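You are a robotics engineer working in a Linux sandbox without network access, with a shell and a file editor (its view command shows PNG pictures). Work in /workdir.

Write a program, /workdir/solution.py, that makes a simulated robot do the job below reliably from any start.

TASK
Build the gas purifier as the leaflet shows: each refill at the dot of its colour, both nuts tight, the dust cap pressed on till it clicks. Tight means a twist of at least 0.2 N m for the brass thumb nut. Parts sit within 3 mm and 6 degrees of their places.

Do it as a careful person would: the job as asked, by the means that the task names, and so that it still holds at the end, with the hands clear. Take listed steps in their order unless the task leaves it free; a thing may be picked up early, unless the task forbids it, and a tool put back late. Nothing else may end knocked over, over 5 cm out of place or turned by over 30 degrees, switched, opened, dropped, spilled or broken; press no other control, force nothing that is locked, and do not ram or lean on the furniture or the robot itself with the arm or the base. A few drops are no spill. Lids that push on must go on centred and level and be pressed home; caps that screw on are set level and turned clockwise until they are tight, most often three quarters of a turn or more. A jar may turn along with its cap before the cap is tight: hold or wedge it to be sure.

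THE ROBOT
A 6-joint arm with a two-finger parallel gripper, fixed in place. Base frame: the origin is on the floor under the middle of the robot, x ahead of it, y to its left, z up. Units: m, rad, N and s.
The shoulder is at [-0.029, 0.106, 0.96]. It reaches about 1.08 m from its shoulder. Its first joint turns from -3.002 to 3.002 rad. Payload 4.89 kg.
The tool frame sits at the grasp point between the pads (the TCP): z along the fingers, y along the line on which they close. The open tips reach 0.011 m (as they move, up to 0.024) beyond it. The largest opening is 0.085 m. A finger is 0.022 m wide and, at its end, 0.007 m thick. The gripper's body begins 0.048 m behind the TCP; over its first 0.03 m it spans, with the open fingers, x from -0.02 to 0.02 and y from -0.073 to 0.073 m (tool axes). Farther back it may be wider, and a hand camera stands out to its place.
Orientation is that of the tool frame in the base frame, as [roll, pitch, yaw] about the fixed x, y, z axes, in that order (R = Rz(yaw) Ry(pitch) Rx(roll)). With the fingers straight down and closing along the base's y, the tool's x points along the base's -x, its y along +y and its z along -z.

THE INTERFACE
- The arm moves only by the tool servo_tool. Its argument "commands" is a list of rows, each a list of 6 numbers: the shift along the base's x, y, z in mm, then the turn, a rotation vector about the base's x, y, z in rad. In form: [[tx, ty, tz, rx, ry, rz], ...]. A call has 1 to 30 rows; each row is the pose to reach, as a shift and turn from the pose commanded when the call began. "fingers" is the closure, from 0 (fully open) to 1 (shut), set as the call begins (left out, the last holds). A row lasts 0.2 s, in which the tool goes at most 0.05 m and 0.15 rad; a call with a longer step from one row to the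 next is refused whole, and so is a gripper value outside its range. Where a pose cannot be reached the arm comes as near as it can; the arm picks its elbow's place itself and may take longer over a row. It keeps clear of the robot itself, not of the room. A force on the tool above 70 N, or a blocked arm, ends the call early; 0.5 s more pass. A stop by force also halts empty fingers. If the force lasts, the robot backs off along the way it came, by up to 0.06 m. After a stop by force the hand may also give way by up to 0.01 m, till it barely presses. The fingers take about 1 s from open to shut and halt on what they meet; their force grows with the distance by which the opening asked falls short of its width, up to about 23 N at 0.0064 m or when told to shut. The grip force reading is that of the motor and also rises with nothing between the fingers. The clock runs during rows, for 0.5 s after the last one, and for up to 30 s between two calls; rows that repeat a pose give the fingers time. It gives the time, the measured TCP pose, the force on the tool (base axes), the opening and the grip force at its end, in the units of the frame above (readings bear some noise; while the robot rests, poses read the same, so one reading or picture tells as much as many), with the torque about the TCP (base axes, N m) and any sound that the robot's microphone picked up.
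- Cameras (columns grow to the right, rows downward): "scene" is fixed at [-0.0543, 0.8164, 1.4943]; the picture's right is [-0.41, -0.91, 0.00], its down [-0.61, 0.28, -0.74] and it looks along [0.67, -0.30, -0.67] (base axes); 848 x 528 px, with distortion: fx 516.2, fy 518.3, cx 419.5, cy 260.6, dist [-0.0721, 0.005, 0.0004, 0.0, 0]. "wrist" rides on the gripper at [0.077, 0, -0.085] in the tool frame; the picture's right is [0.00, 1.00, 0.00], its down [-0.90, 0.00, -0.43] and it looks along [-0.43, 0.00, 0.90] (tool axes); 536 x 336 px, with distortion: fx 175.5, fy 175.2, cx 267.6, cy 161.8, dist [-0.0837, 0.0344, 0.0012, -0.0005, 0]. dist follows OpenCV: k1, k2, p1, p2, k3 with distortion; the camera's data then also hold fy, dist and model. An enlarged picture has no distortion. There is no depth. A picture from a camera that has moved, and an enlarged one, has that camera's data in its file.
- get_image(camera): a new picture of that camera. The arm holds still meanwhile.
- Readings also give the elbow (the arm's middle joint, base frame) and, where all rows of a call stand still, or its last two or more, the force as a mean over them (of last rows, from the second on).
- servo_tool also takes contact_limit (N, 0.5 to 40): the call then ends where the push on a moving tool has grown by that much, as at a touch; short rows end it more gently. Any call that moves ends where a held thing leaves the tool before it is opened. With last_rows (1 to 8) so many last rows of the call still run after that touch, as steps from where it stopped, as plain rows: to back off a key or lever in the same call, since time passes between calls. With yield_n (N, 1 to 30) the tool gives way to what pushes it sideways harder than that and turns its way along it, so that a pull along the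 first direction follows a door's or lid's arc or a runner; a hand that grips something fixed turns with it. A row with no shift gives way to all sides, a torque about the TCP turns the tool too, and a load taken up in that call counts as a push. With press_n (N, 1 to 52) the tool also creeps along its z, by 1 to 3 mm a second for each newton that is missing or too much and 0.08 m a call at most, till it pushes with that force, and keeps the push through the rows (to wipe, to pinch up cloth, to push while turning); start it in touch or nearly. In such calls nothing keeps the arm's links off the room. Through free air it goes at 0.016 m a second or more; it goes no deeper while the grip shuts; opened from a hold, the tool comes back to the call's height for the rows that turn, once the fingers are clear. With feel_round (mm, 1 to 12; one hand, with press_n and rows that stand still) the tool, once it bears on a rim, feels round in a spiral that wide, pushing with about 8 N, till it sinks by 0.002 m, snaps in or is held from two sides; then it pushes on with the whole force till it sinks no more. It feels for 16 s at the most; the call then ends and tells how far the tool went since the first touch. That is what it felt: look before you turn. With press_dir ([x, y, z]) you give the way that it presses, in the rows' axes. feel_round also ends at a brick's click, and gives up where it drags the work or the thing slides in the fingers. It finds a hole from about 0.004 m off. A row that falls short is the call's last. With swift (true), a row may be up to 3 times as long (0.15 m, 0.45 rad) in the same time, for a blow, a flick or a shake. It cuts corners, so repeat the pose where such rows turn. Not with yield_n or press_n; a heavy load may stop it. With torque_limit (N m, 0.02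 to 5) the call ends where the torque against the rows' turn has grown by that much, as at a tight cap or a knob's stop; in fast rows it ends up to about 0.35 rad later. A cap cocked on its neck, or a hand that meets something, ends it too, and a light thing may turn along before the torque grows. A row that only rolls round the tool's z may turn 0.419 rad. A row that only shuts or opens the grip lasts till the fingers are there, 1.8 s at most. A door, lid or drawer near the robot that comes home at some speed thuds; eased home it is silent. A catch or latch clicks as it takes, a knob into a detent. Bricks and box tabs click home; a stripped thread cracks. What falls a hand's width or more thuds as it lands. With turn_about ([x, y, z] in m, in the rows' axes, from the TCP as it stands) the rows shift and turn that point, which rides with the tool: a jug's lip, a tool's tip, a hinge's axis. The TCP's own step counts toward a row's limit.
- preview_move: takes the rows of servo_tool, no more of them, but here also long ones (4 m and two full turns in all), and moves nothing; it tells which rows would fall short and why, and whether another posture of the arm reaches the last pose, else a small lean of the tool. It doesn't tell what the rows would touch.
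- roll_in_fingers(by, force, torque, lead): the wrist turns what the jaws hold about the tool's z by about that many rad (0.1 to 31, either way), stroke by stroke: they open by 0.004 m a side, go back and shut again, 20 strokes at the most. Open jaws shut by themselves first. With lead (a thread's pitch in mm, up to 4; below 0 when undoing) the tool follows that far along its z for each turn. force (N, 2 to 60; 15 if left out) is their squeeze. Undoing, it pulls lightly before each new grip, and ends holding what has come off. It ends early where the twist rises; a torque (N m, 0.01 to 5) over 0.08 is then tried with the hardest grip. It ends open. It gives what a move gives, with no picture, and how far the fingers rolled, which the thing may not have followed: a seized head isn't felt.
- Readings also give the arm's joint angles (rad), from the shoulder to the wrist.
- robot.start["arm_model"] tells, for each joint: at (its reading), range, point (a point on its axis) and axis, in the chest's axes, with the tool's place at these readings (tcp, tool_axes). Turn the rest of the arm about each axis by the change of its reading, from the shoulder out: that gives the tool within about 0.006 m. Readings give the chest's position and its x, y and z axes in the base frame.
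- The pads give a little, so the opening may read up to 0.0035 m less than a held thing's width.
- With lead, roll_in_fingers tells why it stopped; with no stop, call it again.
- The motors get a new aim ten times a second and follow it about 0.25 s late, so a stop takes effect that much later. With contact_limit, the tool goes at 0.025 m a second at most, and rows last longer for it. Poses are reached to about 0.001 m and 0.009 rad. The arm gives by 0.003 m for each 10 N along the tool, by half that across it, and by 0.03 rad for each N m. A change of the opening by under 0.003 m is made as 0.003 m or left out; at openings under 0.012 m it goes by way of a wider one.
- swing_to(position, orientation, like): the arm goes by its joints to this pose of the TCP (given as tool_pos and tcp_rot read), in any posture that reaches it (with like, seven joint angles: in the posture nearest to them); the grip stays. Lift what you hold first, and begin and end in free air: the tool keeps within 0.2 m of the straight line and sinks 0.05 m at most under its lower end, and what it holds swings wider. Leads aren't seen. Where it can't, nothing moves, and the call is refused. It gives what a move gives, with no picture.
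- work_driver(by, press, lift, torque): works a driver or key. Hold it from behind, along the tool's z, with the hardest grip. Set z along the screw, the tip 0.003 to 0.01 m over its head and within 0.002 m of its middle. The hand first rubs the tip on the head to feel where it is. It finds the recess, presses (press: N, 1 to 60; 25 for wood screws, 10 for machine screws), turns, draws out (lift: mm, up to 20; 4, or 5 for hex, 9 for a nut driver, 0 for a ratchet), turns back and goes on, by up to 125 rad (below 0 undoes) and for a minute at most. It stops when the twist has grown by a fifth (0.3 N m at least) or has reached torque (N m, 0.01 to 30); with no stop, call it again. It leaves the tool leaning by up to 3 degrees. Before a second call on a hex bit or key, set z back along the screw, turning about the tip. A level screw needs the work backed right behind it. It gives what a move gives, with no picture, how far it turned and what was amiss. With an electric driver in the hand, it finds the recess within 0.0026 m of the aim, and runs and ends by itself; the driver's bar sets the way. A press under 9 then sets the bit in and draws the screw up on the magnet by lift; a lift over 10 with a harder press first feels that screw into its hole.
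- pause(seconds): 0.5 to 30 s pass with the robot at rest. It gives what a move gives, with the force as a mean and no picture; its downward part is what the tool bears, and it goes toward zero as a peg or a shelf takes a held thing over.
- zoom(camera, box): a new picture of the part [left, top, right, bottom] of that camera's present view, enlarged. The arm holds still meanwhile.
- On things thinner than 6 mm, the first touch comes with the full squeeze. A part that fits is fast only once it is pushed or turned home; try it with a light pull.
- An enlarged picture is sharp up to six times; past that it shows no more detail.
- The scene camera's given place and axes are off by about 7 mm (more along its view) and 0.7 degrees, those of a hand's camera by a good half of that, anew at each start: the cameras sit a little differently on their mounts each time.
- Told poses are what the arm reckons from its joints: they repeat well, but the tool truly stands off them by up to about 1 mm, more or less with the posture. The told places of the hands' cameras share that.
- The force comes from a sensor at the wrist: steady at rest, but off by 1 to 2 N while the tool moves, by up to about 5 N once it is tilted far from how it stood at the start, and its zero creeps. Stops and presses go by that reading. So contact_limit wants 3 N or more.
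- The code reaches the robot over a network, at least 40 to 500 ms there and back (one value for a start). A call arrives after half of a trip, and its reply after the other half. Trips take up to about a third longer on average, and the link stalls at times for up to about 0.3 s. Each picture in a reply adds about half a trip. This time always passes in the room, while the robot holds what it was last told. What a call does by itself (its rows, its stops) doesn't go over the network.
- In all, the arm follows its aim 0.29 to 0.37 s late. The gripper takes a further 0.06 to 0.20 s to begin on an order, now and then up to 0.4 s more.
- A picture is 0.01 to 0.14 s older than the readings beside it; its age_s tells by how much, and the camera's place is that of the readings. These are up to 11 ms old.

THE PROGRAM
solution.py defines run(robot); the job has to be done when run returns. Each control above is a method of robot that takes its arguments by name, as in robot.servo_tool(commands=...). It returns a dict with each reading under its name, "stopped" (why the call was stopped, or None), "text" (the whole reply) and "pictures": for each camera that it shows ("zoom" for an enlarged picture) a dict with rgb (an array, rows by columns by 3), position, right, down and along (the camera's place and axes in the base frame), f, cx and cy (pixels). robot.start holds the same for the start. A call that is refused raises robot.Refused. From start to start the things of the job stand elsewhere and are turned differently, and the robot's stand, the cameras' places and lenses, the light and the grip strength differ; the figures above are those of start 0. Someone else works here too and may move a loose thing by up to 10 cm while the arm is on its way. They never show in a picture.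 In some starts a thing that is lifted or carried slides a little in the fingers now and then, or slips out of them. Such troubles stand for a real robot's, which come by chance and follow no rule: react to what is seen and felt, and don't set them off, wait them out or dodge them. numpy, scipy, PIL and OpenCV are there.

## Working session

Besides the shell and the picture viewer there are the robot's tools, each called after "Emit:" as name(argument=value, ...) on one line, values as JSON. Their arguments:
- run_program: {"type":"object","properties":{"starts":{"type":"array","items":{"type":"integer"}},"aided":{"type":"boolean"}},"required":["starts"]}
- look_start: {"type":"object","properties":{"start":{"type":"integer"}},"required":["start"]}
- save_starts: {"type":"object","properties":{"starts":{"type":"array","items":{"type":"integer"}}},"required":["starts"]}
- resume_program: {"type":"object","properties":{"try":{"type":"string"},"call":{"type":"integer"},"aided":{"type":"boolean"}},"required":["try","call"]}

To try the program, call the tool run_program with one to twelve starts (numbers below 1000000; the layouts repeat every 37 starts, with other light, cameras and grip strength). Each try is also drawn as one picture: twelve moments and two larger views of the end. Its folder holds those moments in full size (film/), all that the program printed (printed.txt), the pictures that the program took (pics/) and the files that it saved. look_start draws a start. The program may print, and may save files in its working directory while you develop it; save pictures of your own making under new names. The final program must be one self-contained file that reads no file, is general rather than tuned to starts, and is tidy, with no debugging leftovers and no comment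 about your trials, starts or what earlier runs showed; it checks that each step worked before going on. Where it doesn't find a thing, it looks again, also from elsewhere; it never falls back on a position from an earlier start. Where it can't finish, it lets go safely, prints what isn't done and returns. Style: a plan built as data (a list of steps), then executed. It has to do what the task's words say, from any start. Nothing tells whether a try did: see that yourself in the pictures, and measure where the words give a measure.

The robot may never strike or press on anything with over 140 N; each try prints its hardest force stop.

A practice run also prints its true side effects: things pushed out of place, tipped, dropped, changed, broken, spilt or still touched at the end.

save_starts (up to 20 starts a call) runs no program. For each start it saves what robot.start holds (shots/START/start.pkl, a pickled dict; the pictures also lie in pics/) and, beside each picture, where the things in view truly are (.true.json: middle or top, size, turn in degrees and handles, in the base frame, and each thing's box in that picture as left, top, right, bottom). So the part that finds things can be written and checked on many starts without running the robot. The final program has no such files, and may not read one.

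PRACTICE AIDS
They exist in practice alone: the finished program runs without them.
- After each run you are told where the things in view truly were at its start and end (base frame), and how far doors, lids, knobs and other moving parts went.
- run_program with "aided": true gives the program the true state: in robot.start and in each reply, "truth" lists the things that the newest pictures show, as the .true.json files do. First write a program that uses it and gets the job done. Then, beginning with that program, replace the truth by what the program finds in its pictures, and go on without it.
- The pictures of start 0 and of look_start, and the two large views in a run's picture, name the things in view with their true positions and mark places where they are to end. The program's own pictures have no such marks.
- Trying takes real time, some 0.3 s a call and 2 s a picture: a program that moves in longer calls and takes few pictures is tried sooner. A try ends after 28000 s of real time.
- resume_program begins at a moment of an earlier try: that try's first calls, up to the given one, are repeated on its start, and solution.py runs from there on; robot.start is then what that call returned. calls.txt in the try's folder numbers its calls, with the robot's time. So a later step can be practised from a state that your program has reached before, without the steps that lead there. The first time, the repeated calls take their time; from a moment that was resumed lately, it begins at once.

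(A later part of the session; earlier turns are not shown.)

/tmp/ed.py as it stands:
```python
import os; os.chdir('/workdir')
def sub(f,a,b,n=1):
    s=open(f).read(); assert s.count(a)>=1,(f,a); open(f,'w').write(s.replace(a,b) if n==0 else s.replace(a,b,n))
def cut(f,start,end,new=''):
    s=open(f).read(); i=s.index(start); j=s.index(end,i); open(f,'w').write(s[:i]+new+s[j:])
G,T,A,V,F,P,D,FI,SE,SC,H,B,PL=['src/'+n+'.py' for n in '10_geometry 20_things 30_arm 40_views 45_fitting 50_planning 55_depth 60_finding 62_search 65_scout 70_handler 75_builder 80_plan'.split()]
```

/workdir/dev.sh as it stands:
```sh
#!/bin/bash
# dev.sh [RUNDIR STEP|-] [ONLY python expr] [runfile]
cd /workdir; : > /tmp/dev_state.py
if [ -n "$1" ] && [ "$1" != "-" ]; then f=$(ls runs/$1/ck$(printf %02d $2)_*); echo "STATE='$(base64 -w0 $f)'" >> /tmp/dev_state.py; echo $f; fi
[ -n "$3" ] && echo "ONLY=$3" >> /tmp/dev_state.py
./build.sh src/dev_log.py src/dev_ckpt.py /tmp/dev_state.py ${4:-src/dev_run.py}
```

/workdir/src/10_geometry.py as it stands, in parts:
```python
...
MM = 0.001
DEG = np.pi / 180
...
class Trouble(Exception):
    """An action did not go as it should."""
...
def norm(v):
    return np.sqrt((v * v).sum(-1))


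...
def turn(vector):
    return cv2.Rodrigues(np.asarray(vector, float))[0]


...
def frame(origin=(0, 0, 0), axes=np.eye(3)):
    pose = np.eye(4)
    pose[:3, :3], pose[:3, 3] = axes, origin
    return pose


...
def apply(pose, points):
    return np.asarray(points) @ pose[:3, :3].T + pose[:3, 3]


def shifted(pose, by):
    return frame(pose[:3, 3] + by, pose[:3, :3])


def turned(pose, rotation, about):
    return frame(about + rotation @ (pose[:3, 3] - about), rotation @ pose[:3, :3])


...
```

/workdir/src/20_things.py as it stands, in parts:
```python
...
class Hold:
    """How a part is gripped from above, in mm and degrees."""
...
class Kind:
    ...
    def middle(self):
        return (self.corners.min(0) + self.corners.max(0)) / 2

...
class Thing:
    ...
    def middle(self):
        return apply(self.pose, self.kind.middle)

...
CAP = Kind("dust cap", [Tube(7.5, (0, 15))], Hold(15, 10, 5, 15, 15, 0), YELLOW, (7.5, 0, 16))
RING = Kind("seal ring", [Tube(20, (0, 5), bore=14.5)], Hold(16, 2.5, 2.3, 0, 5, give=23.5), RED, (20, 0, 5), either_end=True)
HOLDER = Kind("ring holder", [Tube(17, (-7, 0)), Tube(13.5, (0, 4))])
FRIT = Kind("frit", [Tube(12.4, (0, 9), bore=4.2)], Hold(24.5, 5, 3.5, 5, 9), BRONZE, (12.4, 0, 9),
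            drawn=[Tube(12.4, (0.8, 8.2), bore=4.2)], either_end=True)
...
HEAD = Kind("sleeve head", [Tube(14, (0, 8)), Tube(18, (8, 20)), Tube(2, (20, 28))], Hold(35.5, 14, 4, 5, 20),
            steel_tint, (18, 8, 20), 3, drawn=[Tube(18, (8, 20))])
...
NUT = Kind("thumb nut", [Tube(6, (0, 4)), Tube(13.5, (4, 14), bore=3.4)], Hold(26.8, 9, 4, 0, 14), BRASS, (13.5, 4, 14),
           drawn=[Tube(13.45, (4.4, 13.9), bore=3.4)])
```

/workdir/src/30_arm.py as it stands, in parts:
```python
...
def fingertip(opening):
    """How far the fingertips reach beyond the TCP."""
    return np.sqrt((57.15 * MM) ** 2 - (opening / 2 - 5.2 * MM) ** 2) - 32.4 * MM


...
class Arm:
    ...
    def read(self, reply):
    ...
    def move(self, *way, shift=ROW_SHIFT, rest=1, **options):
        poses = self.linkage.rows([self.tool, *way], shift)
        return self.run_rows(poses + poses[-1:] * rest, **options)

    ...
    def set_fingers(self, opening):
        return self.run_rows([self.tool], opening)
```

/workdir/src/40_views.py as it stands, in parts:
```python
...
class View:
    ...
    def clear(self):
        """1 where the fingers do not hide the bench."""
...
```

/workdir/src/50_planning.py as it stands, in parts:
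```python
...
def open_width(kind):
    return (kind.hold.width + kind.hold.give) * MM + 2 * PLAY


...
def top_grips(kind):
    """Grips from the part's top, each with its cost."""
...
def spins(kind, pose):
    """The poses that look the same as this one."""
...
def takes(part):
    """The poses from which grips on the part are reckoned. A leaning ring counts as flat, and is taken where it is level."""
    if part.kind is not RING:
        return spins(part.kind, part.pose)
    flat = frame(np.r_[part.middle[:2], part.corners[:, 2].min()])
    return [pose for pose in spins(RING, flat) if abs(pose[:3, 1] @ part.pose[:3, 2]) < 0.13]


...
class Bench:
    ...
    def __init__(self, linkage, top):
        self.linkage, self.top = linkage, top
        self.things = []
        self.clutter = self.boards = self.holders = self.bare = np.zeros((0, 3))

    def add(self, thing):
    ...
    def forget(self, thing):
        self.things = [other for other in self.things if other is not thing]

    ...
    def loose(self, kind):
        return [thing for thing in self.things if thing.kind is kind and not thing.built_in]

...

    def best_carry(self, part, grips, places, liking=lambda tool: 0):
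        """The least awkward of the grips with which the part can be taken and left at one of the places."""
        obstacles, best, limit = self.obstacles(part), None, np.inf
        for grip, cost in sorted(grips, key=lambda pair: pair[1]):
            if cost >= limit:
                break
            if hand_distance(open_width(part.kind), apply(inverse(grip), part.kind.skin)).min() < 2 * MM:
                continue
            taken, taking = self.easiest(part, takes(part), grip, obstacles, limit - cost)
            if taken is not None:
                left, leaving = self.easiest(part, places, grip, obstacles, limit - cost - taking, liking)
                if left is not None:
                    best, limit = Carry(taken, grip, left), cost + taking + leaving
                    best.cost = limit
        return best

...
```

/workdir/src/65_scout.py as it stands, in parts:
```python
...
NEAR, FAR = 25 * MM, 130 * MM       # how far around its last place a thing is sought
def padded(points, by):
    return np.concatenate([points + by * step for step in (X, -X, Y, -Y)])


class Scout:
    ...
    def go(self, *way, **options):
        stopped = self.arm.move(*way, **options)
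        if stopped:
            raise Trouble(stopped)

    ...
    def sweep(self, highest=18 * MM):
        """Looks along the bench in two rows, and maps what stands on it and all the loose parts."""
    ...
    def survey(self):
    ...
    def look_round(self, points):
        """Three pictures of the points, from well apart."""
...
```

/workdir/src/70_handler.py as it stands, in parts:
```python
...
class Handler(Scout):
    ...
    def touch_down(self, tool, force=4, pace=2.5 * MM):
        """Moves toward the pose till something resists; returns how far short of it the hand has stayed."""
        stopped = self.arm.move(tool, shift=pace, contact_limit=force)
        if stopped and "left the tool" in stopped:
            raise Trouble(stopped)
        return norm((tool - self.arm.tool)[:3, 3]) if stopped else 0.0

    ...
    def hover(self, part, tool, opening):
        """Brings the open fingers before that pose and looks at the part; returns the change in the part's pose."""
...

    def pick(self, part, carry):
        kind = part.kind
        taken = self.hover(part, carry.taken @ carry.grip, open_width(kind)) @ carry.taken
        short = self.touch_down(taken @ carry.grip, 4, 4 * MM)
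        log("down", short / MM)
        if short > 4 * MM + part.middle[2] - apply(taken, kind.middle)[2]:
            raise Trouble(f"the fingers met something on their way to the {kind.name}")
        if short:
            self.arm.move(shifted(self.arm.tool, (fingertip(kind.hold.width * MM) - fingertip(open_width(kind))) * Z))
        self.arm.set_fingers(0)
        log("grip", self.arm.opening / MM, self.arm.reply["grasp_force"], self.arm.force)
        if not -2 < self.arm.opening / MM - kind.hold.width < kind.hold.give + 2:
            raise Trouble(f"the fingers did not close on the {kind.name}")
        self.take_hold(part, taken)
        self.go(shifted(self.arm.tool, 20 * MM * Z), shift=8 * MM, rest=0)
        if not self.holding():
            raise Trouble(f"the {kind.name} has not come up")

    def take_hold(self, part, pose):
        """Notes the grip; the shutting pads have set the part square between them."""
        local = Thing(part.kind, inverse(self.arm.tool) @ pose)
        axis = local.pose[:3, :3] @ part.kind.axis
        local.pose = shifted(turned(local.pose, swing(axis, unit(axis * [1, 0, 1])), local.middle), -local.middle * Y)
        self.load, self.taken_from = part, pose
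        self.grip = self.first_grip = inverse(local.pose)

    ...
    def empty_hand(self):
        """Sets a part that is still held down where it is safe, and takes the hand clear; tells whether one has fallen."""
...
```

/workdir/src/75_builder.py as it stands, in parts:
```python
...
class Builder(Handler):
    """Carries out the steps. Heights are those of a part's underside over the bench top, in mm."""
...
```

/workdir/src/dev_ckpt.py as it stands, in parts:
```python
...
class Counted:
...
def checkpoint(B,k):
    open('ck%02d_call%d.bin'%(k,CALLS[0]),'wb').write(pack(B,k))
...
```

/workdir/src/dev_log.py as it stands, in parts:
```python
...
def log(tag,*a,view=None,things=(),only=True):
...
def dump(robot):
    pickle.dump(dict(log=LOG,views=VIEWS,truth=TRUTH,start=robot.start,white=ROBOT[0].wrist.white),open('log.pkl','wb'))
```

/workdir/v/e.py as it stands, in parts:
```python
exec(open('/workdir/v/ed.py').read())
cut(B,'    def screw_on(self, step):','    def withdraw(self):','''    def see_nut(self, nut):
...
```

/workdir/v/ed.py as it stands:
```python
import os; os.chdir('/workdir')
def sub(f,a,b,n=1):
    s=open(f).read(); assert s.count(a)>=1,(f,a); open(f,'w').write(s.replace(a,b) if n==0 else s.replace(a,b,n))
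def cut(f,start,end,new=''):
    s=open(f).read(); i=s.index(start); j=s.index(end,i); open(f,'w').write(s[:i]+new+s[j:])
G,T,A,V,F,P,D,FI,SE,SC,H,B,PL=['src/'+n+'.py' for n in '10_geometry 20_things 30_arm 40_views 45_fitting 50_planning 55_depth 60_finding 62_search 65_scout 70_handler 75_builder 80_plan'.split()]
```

```bash
cd /workdir
python3 - <<'E'
exec(open('/workdir/v/ed.py').read())
cut(H,'    def pick(self, part, carry):','        self.take_hold(part, taken)','''    def reach_round(self, part, taken, grip):
        """Lowers the open fingers round the part. A ring is so thin that they feel for what it lies on."""
        kind, tool = part.kind, taken @ grip
        if kind is RING:
            short = self.touch_down(shifted(tool, -8 * MM * Z), 3)
            leeway, rise = 6.8 * MM + part.middle[2] - apply(taken, kind.middle)[2], 1.5 * MM
        else:
            short = self.touch_down(tool, 4, 4 * MM)
            leeway, rise = 4 * MM, fingertip(kind.hold.width * MM) - fingertip(open_width(kind))
        log("down", short / MM)
        if short > leeway:
            raise Trouble(f"the fingers met something on their way to the {kind.name}")
        if short:       # the fingertips reach farther as they shut
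            self.arm.move(shifted(self.arm.tool, rise * Z))

    def pick(self, part, carry):
        kind = part.kind
        taken = self.hover(part, carry.taken @ carry.grip, open_width(kind)) @ carry.taken
        self.bench.failed.append(taken @ carry.grip)
        self.reach_round(part, taken, carry.grip)
        self.arm.set_fingers(0)
        log("grip", self.arm.opening / MM, self.arm.reply["grasp_force"], self.arm.force)
        if abs(self.arm.opening / MM - kind.hold.width) > 2.2:
            self.arm.set_fingers(open_width(kind))
            raise Trouble(f"the fingers did not close on the {kind.name}")
        self.bench.failed.pop()
''')
sub(T,'Hold(16, 2.5, 2.3, 0, 5, give=23.5)','Hold(18.5, 2.5, 2.3, 0, 5, give=21)')
sub(P,'''        self.things = []
''','''        self.things = []
        self.failed = []        # the tool's poses in grips that have failed
''')
sub(P,'''    def best_carry(self''','''    def wariness(self, tool):
        """The cost of a grip that is much like one that has failed."""
        return sum(6 * (tool[:3, 1] @ other[:3, 1]) ** 8 for other in self.failed if norm((tool - other)[:3, 3]) < 25 * MM)

    def best_carry(self''')
sub(P,'takes(part), grip, obstacles, limit - cost)','takes(part), grip, obstacles, limit - cost, self.wariness)')
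E
grep -n "hold.width\|hold.give" src/[1-8]*.py | cut -c1-170
cat > src/dev_x.py <<'E'

LAST=[None]
class Spy(Counted):
    def __getattr__(s,n):
        f=Counted.__getattr__(s,n)
        def g(**k):
            r=f(**k)
            if n=='zoom':
                for t in r.get('truth') or []:
                    L=TRUTH.setdefault(t['name'],[])
                    if all(norm(np.array(t['centre'])-o['centre'])>.005 for o in L): L.append(t)
            return r
        return g
NAMES={'yellow dust cap':CAP,'bronze frit':FRIT,'sleeve head':HEAD,'brass thumb nut':NUT}
def scatter(B,kinds,rng):
    bench,arm=B.bench,B.arm
    for part in [t for k,n in kinds for t in bench.loose(k)[:n]]:
        try:
            carry=bench.best_carry(part,top_grips(part.kind),[shifted(part.pose,0.0*Z)]+spins(part.kind,part.pose))
            if not carry: continue
            B.pick(part,carry); t=shifted(arm.tool,0.13*Z); B.go(t,rest=0)
            t=turned(t,turn(rng.uniform(25,55)*DEG*t[:3,1]),t[:3,3]); B.go(t)
            B.load=None; bench.forget(part); arm.set_fingers(open_width(part.kind)); log('dropped',part.kind.name)
        except Trouble as e: log('TROUBLE',e); B.empty_hand()
def run(robot):
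    import traceback
    B=Builder(Spy(robot,robot.start)); ROBOT[0]=B; rng=np.random.default_rng(int(robot.start['tool_pos'][0]*1e4)%1000)
    try:
        B.survey(); bench=B.bench; arm=B.arm
        scatter(B,[(CAP,1),(NUT,2),(HEAD,3),(FRIT,2)],rng)
        TRUTH.clear(); log('SWEEP2'); B.sweep(); checkpoint(B,0); print(list(TRUTH))
        for name,kind in NAMES.items():
            for t in list(TRUTH.get(name,[])):
                log('truth',name,t['centre'],t['tilt'],t['yaw'],t['foot_top_z'])
                if t['centre'][2]>0.7 and (t['tilt']>5 or kind is CAP):
                    p=Thing(kind,frame(np.array(t['centre'])-kind.middle))
                    vs=B.look_round(padded(p.corners,NEAR)); log('odd',name,t['tilt'],view=vs[-1],things=[p])
        if 'yellow dust cap' not in TRUTH or 'brass thumb nut' not in TRUTH:
            for p in bench.loose(CAP)+bench.loose(NUT):
                vs=B.look_round(padded(p.corners,NEAR)); log('odd',p.kind.name,-1,view=vs[-1],things=[p])
    except Exception as e:
        traceback.print_exc(); log('ERROR',repr(e))
    dump(B.robot)
E
./dev.sh - - "" src/dev_x.py
```

```text
src/50_planning.py:27:    return (kind.hold.width + kind.hold.give) * MM + 2 * PLAY
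src/50_planning.py:35:    return frame(pinch - (fingertip(hold.width * MM) - hold.bite * MM) * axes[:, 2], axes)
src/50_planning.py:42:    corner = np.array([11 * MM * np.sign(np.round(axes[:, 0] @ inward, 3)), 0, fingertip(kind.hold.width * MM)])
src/50_planning.py:57:    deepest, length = min(kind.hold.width / 2 - 2.5, 12) * MM, (kind.body[2] - kind.body[1]) * MM
src/70_handler.py:51:            leeway, rise = 4 * MM, fingertip(kind.hold.width * MM) - fingertip(open_width(kind))
src/70_handler.py:65:        if abs(self.arm.opening / MM - kind.hold.width) > 2.2:
src/70_handler.py:122:        return bool(self.load) and self.arm.opening > (self.load.kind.hold.width - 4) * MM
src/75_builder.py:154:        tool = shifted(tool, min(11 * MM, kind.hold.width * MM / 2) * np.tan(angle_between(-Z, here[:3, 2])) * Z)
src/75_builder.py:216:        tool = shifted(tool, (fingertip(26 * MM) - fingertip(RING.hold.width * MM) - 0.2 * MM) * Z)
```

Emit:
run_program(starts=[3,9,19,26], aided=true)

```text
start 3: the program ran to its end; ended at 312 s after 180 calls; force stops 0; side effects: none; picture: runs/046_start3/film.png
truly, at the start (base frame, m): purifier base middle [0.536, 0.47, 0.838], turned -135.0 degrees; red seal ring middle [0.259, 0.638, 0.768], turned -47.0 degrees; bronze frit middle [0.31, 0.686, 0.768], turned -47.0 degrees; blue moisture refill middle [0.466, 0.717, 0.794], turned 176.0 degrees; clear sleeve middle [0.725, 0.461, 0.801], turned 133.0 degrees; sleeve head middle [0.735, 0.29, 0.772], turned -45.0 degrees; red seal ring middle [0.31, 0.583, 0.768], turned -47.0 degrees; bronze frit middle [0.361, 0.631, 0.768], turned -47.0 degrees; green oxygen refill middle [0.365, 0.771, 0.794], turned 139.0 degrees; clear sleeve middle [1.001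, 0.178, 0.768], turned -134.0 degrees; sleeve head middle [0.788, 0.237, 0.772], turned -45.0 degrees; red seal ring middle [0.361, 0.528, 0.768], turned -47.0 degrees; bronze frit middle [0.412, 0.576, 0.768], turned -47.0 degrees; black hydrocarbon refill middle [0.416, 0.759, 0.794], turned -137.0 degrees; clear sleeve middle [0.79, 0.441, 0.801], turned -59.0 degrees; sleeve head middle [0.841, 0.184, 0.772], turned -45.0 degrees
truly, at the end (base frame, m): purifier base middle [0.536, 0.47, 0.838], turned -135.0 degrees; red seal ring middle [0.259, 0.638, 0.768], turned -47.0 degrees; bronze frit middle [0.31, 0.686, 0.768], turned -47.0 degrees; blue moisture refill middle [0.466, 0.717, 0.794], turned 176.0 degrees; clear sleeve middle [0.725, 0.461, 0.801], turned 133.0 degrees; sleeve head middle [0.732, 0.292, 0.776], turned 0.0 degrees; red seal ring middle [0.31, 0.583, 0.768], turned -47.0 degrees; bronze frit middle [0.347, 0.548, 0.771], turned -42.0 degrees; green oxygen refill middle [0.365, 0.771, 0.794], turned 139.0 degrees; clear sleeve middle [1.001, 0.178, 0.768], turned -134.0 degrees; sleeve head middle [0.782, 0.237, 0.776], turned -76.0 degrees; red seal ring middle [0.361, 0.527, 0.768], turned -43.0 degrees; bronze frit middle [0.432, 0.463, 0.754], turned 57.0 degrees; black hydrocarbon refill middle [0.416, 0.759, 0.794], turned -137.0 degrees; clear sleeve middle [0.79, 0.441, 0.801], turned -59.0 degrees; sleeve head middle [0.841, 0.184, 0.772], turned -45.0 degrees
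['purifier base', 'red seal ring', 'bronze frit', 'blue moisture refill', 'clear sleeve', 'sleeve head', 'green oxygen refill', 'black hydrocarbon refill']

start 9: the program ran to its end; ended at 271 s after 174 calls; force stops 0; side effects: none; picture: runs/046_start9/film.png
truly, at the start (base frame, m): purifier base middle [0.602, 0.531, 0.838], turned -35.0 degrees; red seal ring middle [0.29, 0.735, 0.768], turned -45.0 degrees; bronze frit middle [0.339, 0.785, 0.768], turned -45.0 degrees; blue moisture refill middle [0.533, 0.844, 0.771], turned -75.0 degrees; clear sleeve middle [0.816, 0.489, 0.809], turned 45.0 degrees; sleeve head middle [0.771, 0.396, 0.772], turned -45.0 degrees; red seal ring middle [0.343, 0.682, 0.768], turned -45.0 degrees; bronze frit middle [0.392, 0.732, 0.768], turned -45.0 degrees; green oxygen refill middle [0.424, 0.885, 0.794], turned 138.0 degrees; clear sleeve middle [0.816, 0.598, 0.801], turned 167.0 degrees; sleeve head middle [0.824, 0.343, 0.772], turned -45.0 degrees; red seal ring middle [0.396, 0.629, 0.768], turned -45.0 degrees; bronze frit middle [0.445, 0.679, 0.768], turned -45.0 degrees; black hydrocarbon refill middle [0.456, 0.795, 0.794], turned -45.0 degrees; clear sleeve middle [0.688, 0.625, 0.801], turned 161.0 degrees; sleeve head middle [0.897, 0.324, 0.772], turned 92.0 degrees
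truly, at the end (base frame, m): purifier base middle [0.602, 0.531, 0.838], turned -35.0 degrees; red seal ring middle [0.29, 0.735, 0.768], turned -45.0 degrees; bronze frit middle [0.339, 0.785, 0.768], turned -45.0 degrees; blue moisture refill middle [0.533, 0.844, 0.771], turned -75.0 degrees; clear sleeve middle [0.816, 0.489, 0.809], turned 45.0 degrees; sleeve head middle [0.771, 0.391, 0.776], turned -48.0 degrees; red seal ring middle [0.343, 0.682, 0.768], turned -45.0 degrees; bronze frit middle [0.387, 0.721, 0.769], turned -66.0 degrees; green oxygen refill middle [0.424, 0.885, 0.794], turned 138.0 degrees; clear sleeve middle [0.816, 0.598, 0.801], turned 167.0 degrees; sleeve head middle [0.823, 0.343, 0.774], turned -68.0 degrees; red seal ring middle [0.396, 0.629, 0.768], turned -45.0 degrees; bronze frit middle [0.445, 0.679, 0.768], turned -45.0 degrees; black hydrocarbon refill middle [0.456, 0.795, 0.794], turned -45.0 degrees; clear sleeve middle [0.688, 0.625, 0.801], turned 161.0 degrees; sleeve head middle [0.895, 0.324, 0.772], turned 95.0 degrees
['purifier base', 'red seal ring', 'bronze frit', 'blue moisture refill', 'clear sleeve', 'sleeve head', 'green oxygen refill', 'black hydrocarbon refill']

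start 19: the program ran to its end; ended at 281 s after 152 calls; force stops 0; side effects: pur nut0 on the floor; picture: runs/046_start19/film.png
truly, at the start (base frame, m): purifier base middle [0.666, 0.464, 0.838], turned -46.0 degrees; red seal ring middle [0.325, 0.629, 0.768], turned -45.0 degrees; bronze frit middle [0.374, 0.679, 0.768], turned -45.0 degrees; blue moisture refill middle [0.541, 0.707, 0.794], turned -170.0 degrees; clear sleeve middle [0.762, 0.515, 0.801], turned 167.0 degrees; sleeve head middle [0.826, 0.335, 0.772], turned 118.0 degrees; red seal ring middle [0.378, 0.576, 0.768], turned -45.0 degrees; bronze frit middle [0.428, 0.626, 0.768], turned -45.0 degrees; green oxygen refill middle [0.507, 0.742, 0.794], turned -86.0 degrees; clear sleeve middle [0.875, 0.449, 0.801], turned 2.0 degrees; sleeve head middle [0.886, 0.252, 0.772], turned 15.0 degrees; red seal ring middle [0.431, 0.523, 0.768], turned -45.0 degrees; bronze frit middle [0.481, 0.573, 0.768], turned -45.0 degrees; black hydrocarbon refill middle [0.491, 0.69, 0.794], turned -45.0 degrees; clear sleeve middle [0.921, 0.406, 0.801], turned 145.0 degrees; sleeve head middle [0.952, 0.204, 0.772], turned -7.0 degrees
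truly, at the end (base frame, m): purifier base middle [0.666, 0.464, 0.838], turned -46.0 degrees; blue moisture refill middle [0.541, 0.707, 0.794], turned -170.0 degrees; clear sleeve middle [0.762, 0.515, 0.801], turned 167.0 degrees; sleeve head middle [0.815, 0.335, 0.772], turned 132.0 degrees; green oxygen refill middle [0.507, 0.742, 0.794], turned -86.0 degrees; clear sleeve middle [0.875, 0.449, 0.801], turned 2.0 degrees; sleeve head middle [0.89, 0.274, 0.772], turned 41.0 degrees; black hydrocarbon refill middle [0.491, 0.69, 0.794], turned -45.0 degrees; clear sleeve middle [0.921, 0.406, 0.801], turned 145.0 degrees; sleeve head middle [0.952, 0.204, 0.772], turned -7.0 degrees; teal clamp bar middle [0.58, 0.341, 0.756], turned 145.0 degrees; brass thumb nut middle [0.856, 0.14, 0.766], turned -39.0 degrees; yellow dust cap middle [0.787, 0.183, 0.765], turned -62.0 degrees; housing parts board middle [0.848, 0.227, 0.761], turned -45.0 degrees; headspace cap middle [1.039, 0.383, 0.821], turned -45.0 degrees; headspace cap middle [0.965, 0.456, 0.821], turned -45.0 degrees
['purifier base', 'red seal ring', 'bronze frit', 'blue moisture refill', 'clear sleeve', 'sleeve head', 'green oxygen refill', 'black hydrocarbon refill']

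start 26: the program ran to its end; ended at 268 s after 152 calls; force stops 0; side effects: none; picture: runs/046_start26/film.png
truly, at the start (base frame, m): purifier base middle [0.534, 0.463, 0.838], turned -22.0 degrees; red seal ring middle [0.219, 0.665, 0.768], turned -45.0 degrees; bronze frit middle [0.269, 0.714, 0.768], turned -45.0 degrees; blue moisture refill middle [0.525, 0.653, 0.786], turned -106.0 degrees; clear sleeve middle [0.708, 0.485, 0.801], turned 125.0 degrees; sleeve head middle [0.721, 0.376, 0.772], turned -30.0 degrees; red seal ring middle [0.272, 0.612, 0.768], turned -45.0 degrees; bronze frit middle [0.322, 0.661, 0.768], turned -45.0 degrees; green oxygen refill middle [0.338, 0.799, 0.794], turned -178.0 degrees; clear sleeve middle [0.783, 0.49, 0.801], turned -142.0 degrees; sleeve head middle [0.753, 0.272, 0.772], turned -45.0 degrees; red seal ring middle [0.325, 0.559, 0.768], turned -45.0 degrees; bronze frit middle [0.375, 0.608, 0.768], turned -45.0 degrees; black hydrocarbon refill middle [0.375, 0.755, 0.794], turned -153.0 degrees; clear sleeve middle [0.908, 0.185, 0.801], turned -138.0 degrees; sleeve head middle [0.806, 0.219, 0.772], turned -45.0 degrees
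truly, at the end (base frame, m): purifier base middle [0.534, 0.463, 0.838], turned -22.0 degrees; red seal ring middle [0.219, 0.665, 0.768], turned -45.0 degrees; bronze frit middle [0.269, 0.714, 0.768], turned -45.0 degrees; blue moisture refill middle [0.525, 0.653, 0.786], turned -106.0 degrees; clear sleeve middle [0.708, 0.485, 0.801], turned 125.0 degrees; sleeve head middle [0.706, 0.37, 0.772], turned -48.0 degrees; red seal ring middle [0.272, 0.612, 0.768], turned -45.0 degrees; bronze frit middle [0.324, 0.607, 0.762], turned 118.0 degrees; green oxygen refill middle [0.338, 0.799, 0.794], turned -178.0 degrees; clear sleeve middle [0.783, 0.49, 0.801], turned -142.0 degrees; sleeve head middle [0.757, 0.231, 0.772], turned -168.0 degrees; red seal ring middle [0.325, 0.559, 0.768], turned -45.0 degrees; bronze frit middle [0.375, 0.608, 0.768], turned -45.0 degrees; black hydrocarbon refill middle [0.375, 0.755, 0.794], turned -153.0 degrees; clear sleeve middle [0.908, 0.185, 0.801], turned -138.0 degrees; sleeve head middle [0.868, 0.122, 0.764], turned -87.0 degrees
['purifier base', 'red seal ring', 'bronze frit', 'blue moisture refill', 'clear sleeve', 'sleeve head', 'green oxygen refill', 'black hydrocarbon refill']
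```

```bash
cd /workdir && ls && wc -l src/*.py
```

```text
build.sh
dev.sh
g.py
lg.sh
m1.py
m2.py
m3.py
maps
mont.py
mz.py
off.py
pics
rect.py
runs
seq.py
shots
show.py
solution.py
src
src_old31
src_old38
start0
t1.py
v
   194 src/10_geometry.py
   157 src/20_things.py
   164 src/30_arm.py
   124 src/40_views.py
   118 src/45_fitting.py
   240 src/50_planning.py
    99 src/55_depth.py
    34 src/60_finding.py
   153 src/62_search.py
   223 src/65_scout.py
   185 src/70_handler.py
   294 src/75_builder.py
    24 src/80_plan.py
    13 src/90_run.py
    66 src/dev_aided.py
    34 src/dev_ckpt.py
    39 src/dev_collect.py
    22 src/dev_log.py
    20 src/dev_run.py
    37 src/dev_survey.py
    43 src/dev_x.py
    45 src/explore_lib.py
  2328 total
Run 041: topple cause was NOT a pivot: base.pose lost orthonormality (x3 per see_base) -> seat 20 mm off. FIXED. Beware pose@inverse(pose) feedback loops.
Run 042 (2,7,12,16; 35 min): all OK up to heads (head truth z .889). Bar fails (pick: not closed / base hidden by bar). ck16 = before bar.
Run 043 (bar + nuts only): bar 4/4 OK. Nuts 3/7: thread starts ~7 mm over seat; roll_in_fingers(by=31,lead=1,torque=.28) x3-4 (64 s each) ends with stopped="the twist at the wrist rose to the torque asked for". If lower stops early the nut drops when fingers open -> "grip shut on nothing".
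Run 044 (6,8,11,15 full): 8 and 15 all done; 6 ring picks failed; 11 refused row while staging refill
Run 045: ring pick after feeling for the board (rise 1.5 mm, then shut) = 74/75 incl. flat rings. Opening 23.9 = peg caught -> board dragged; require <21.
```

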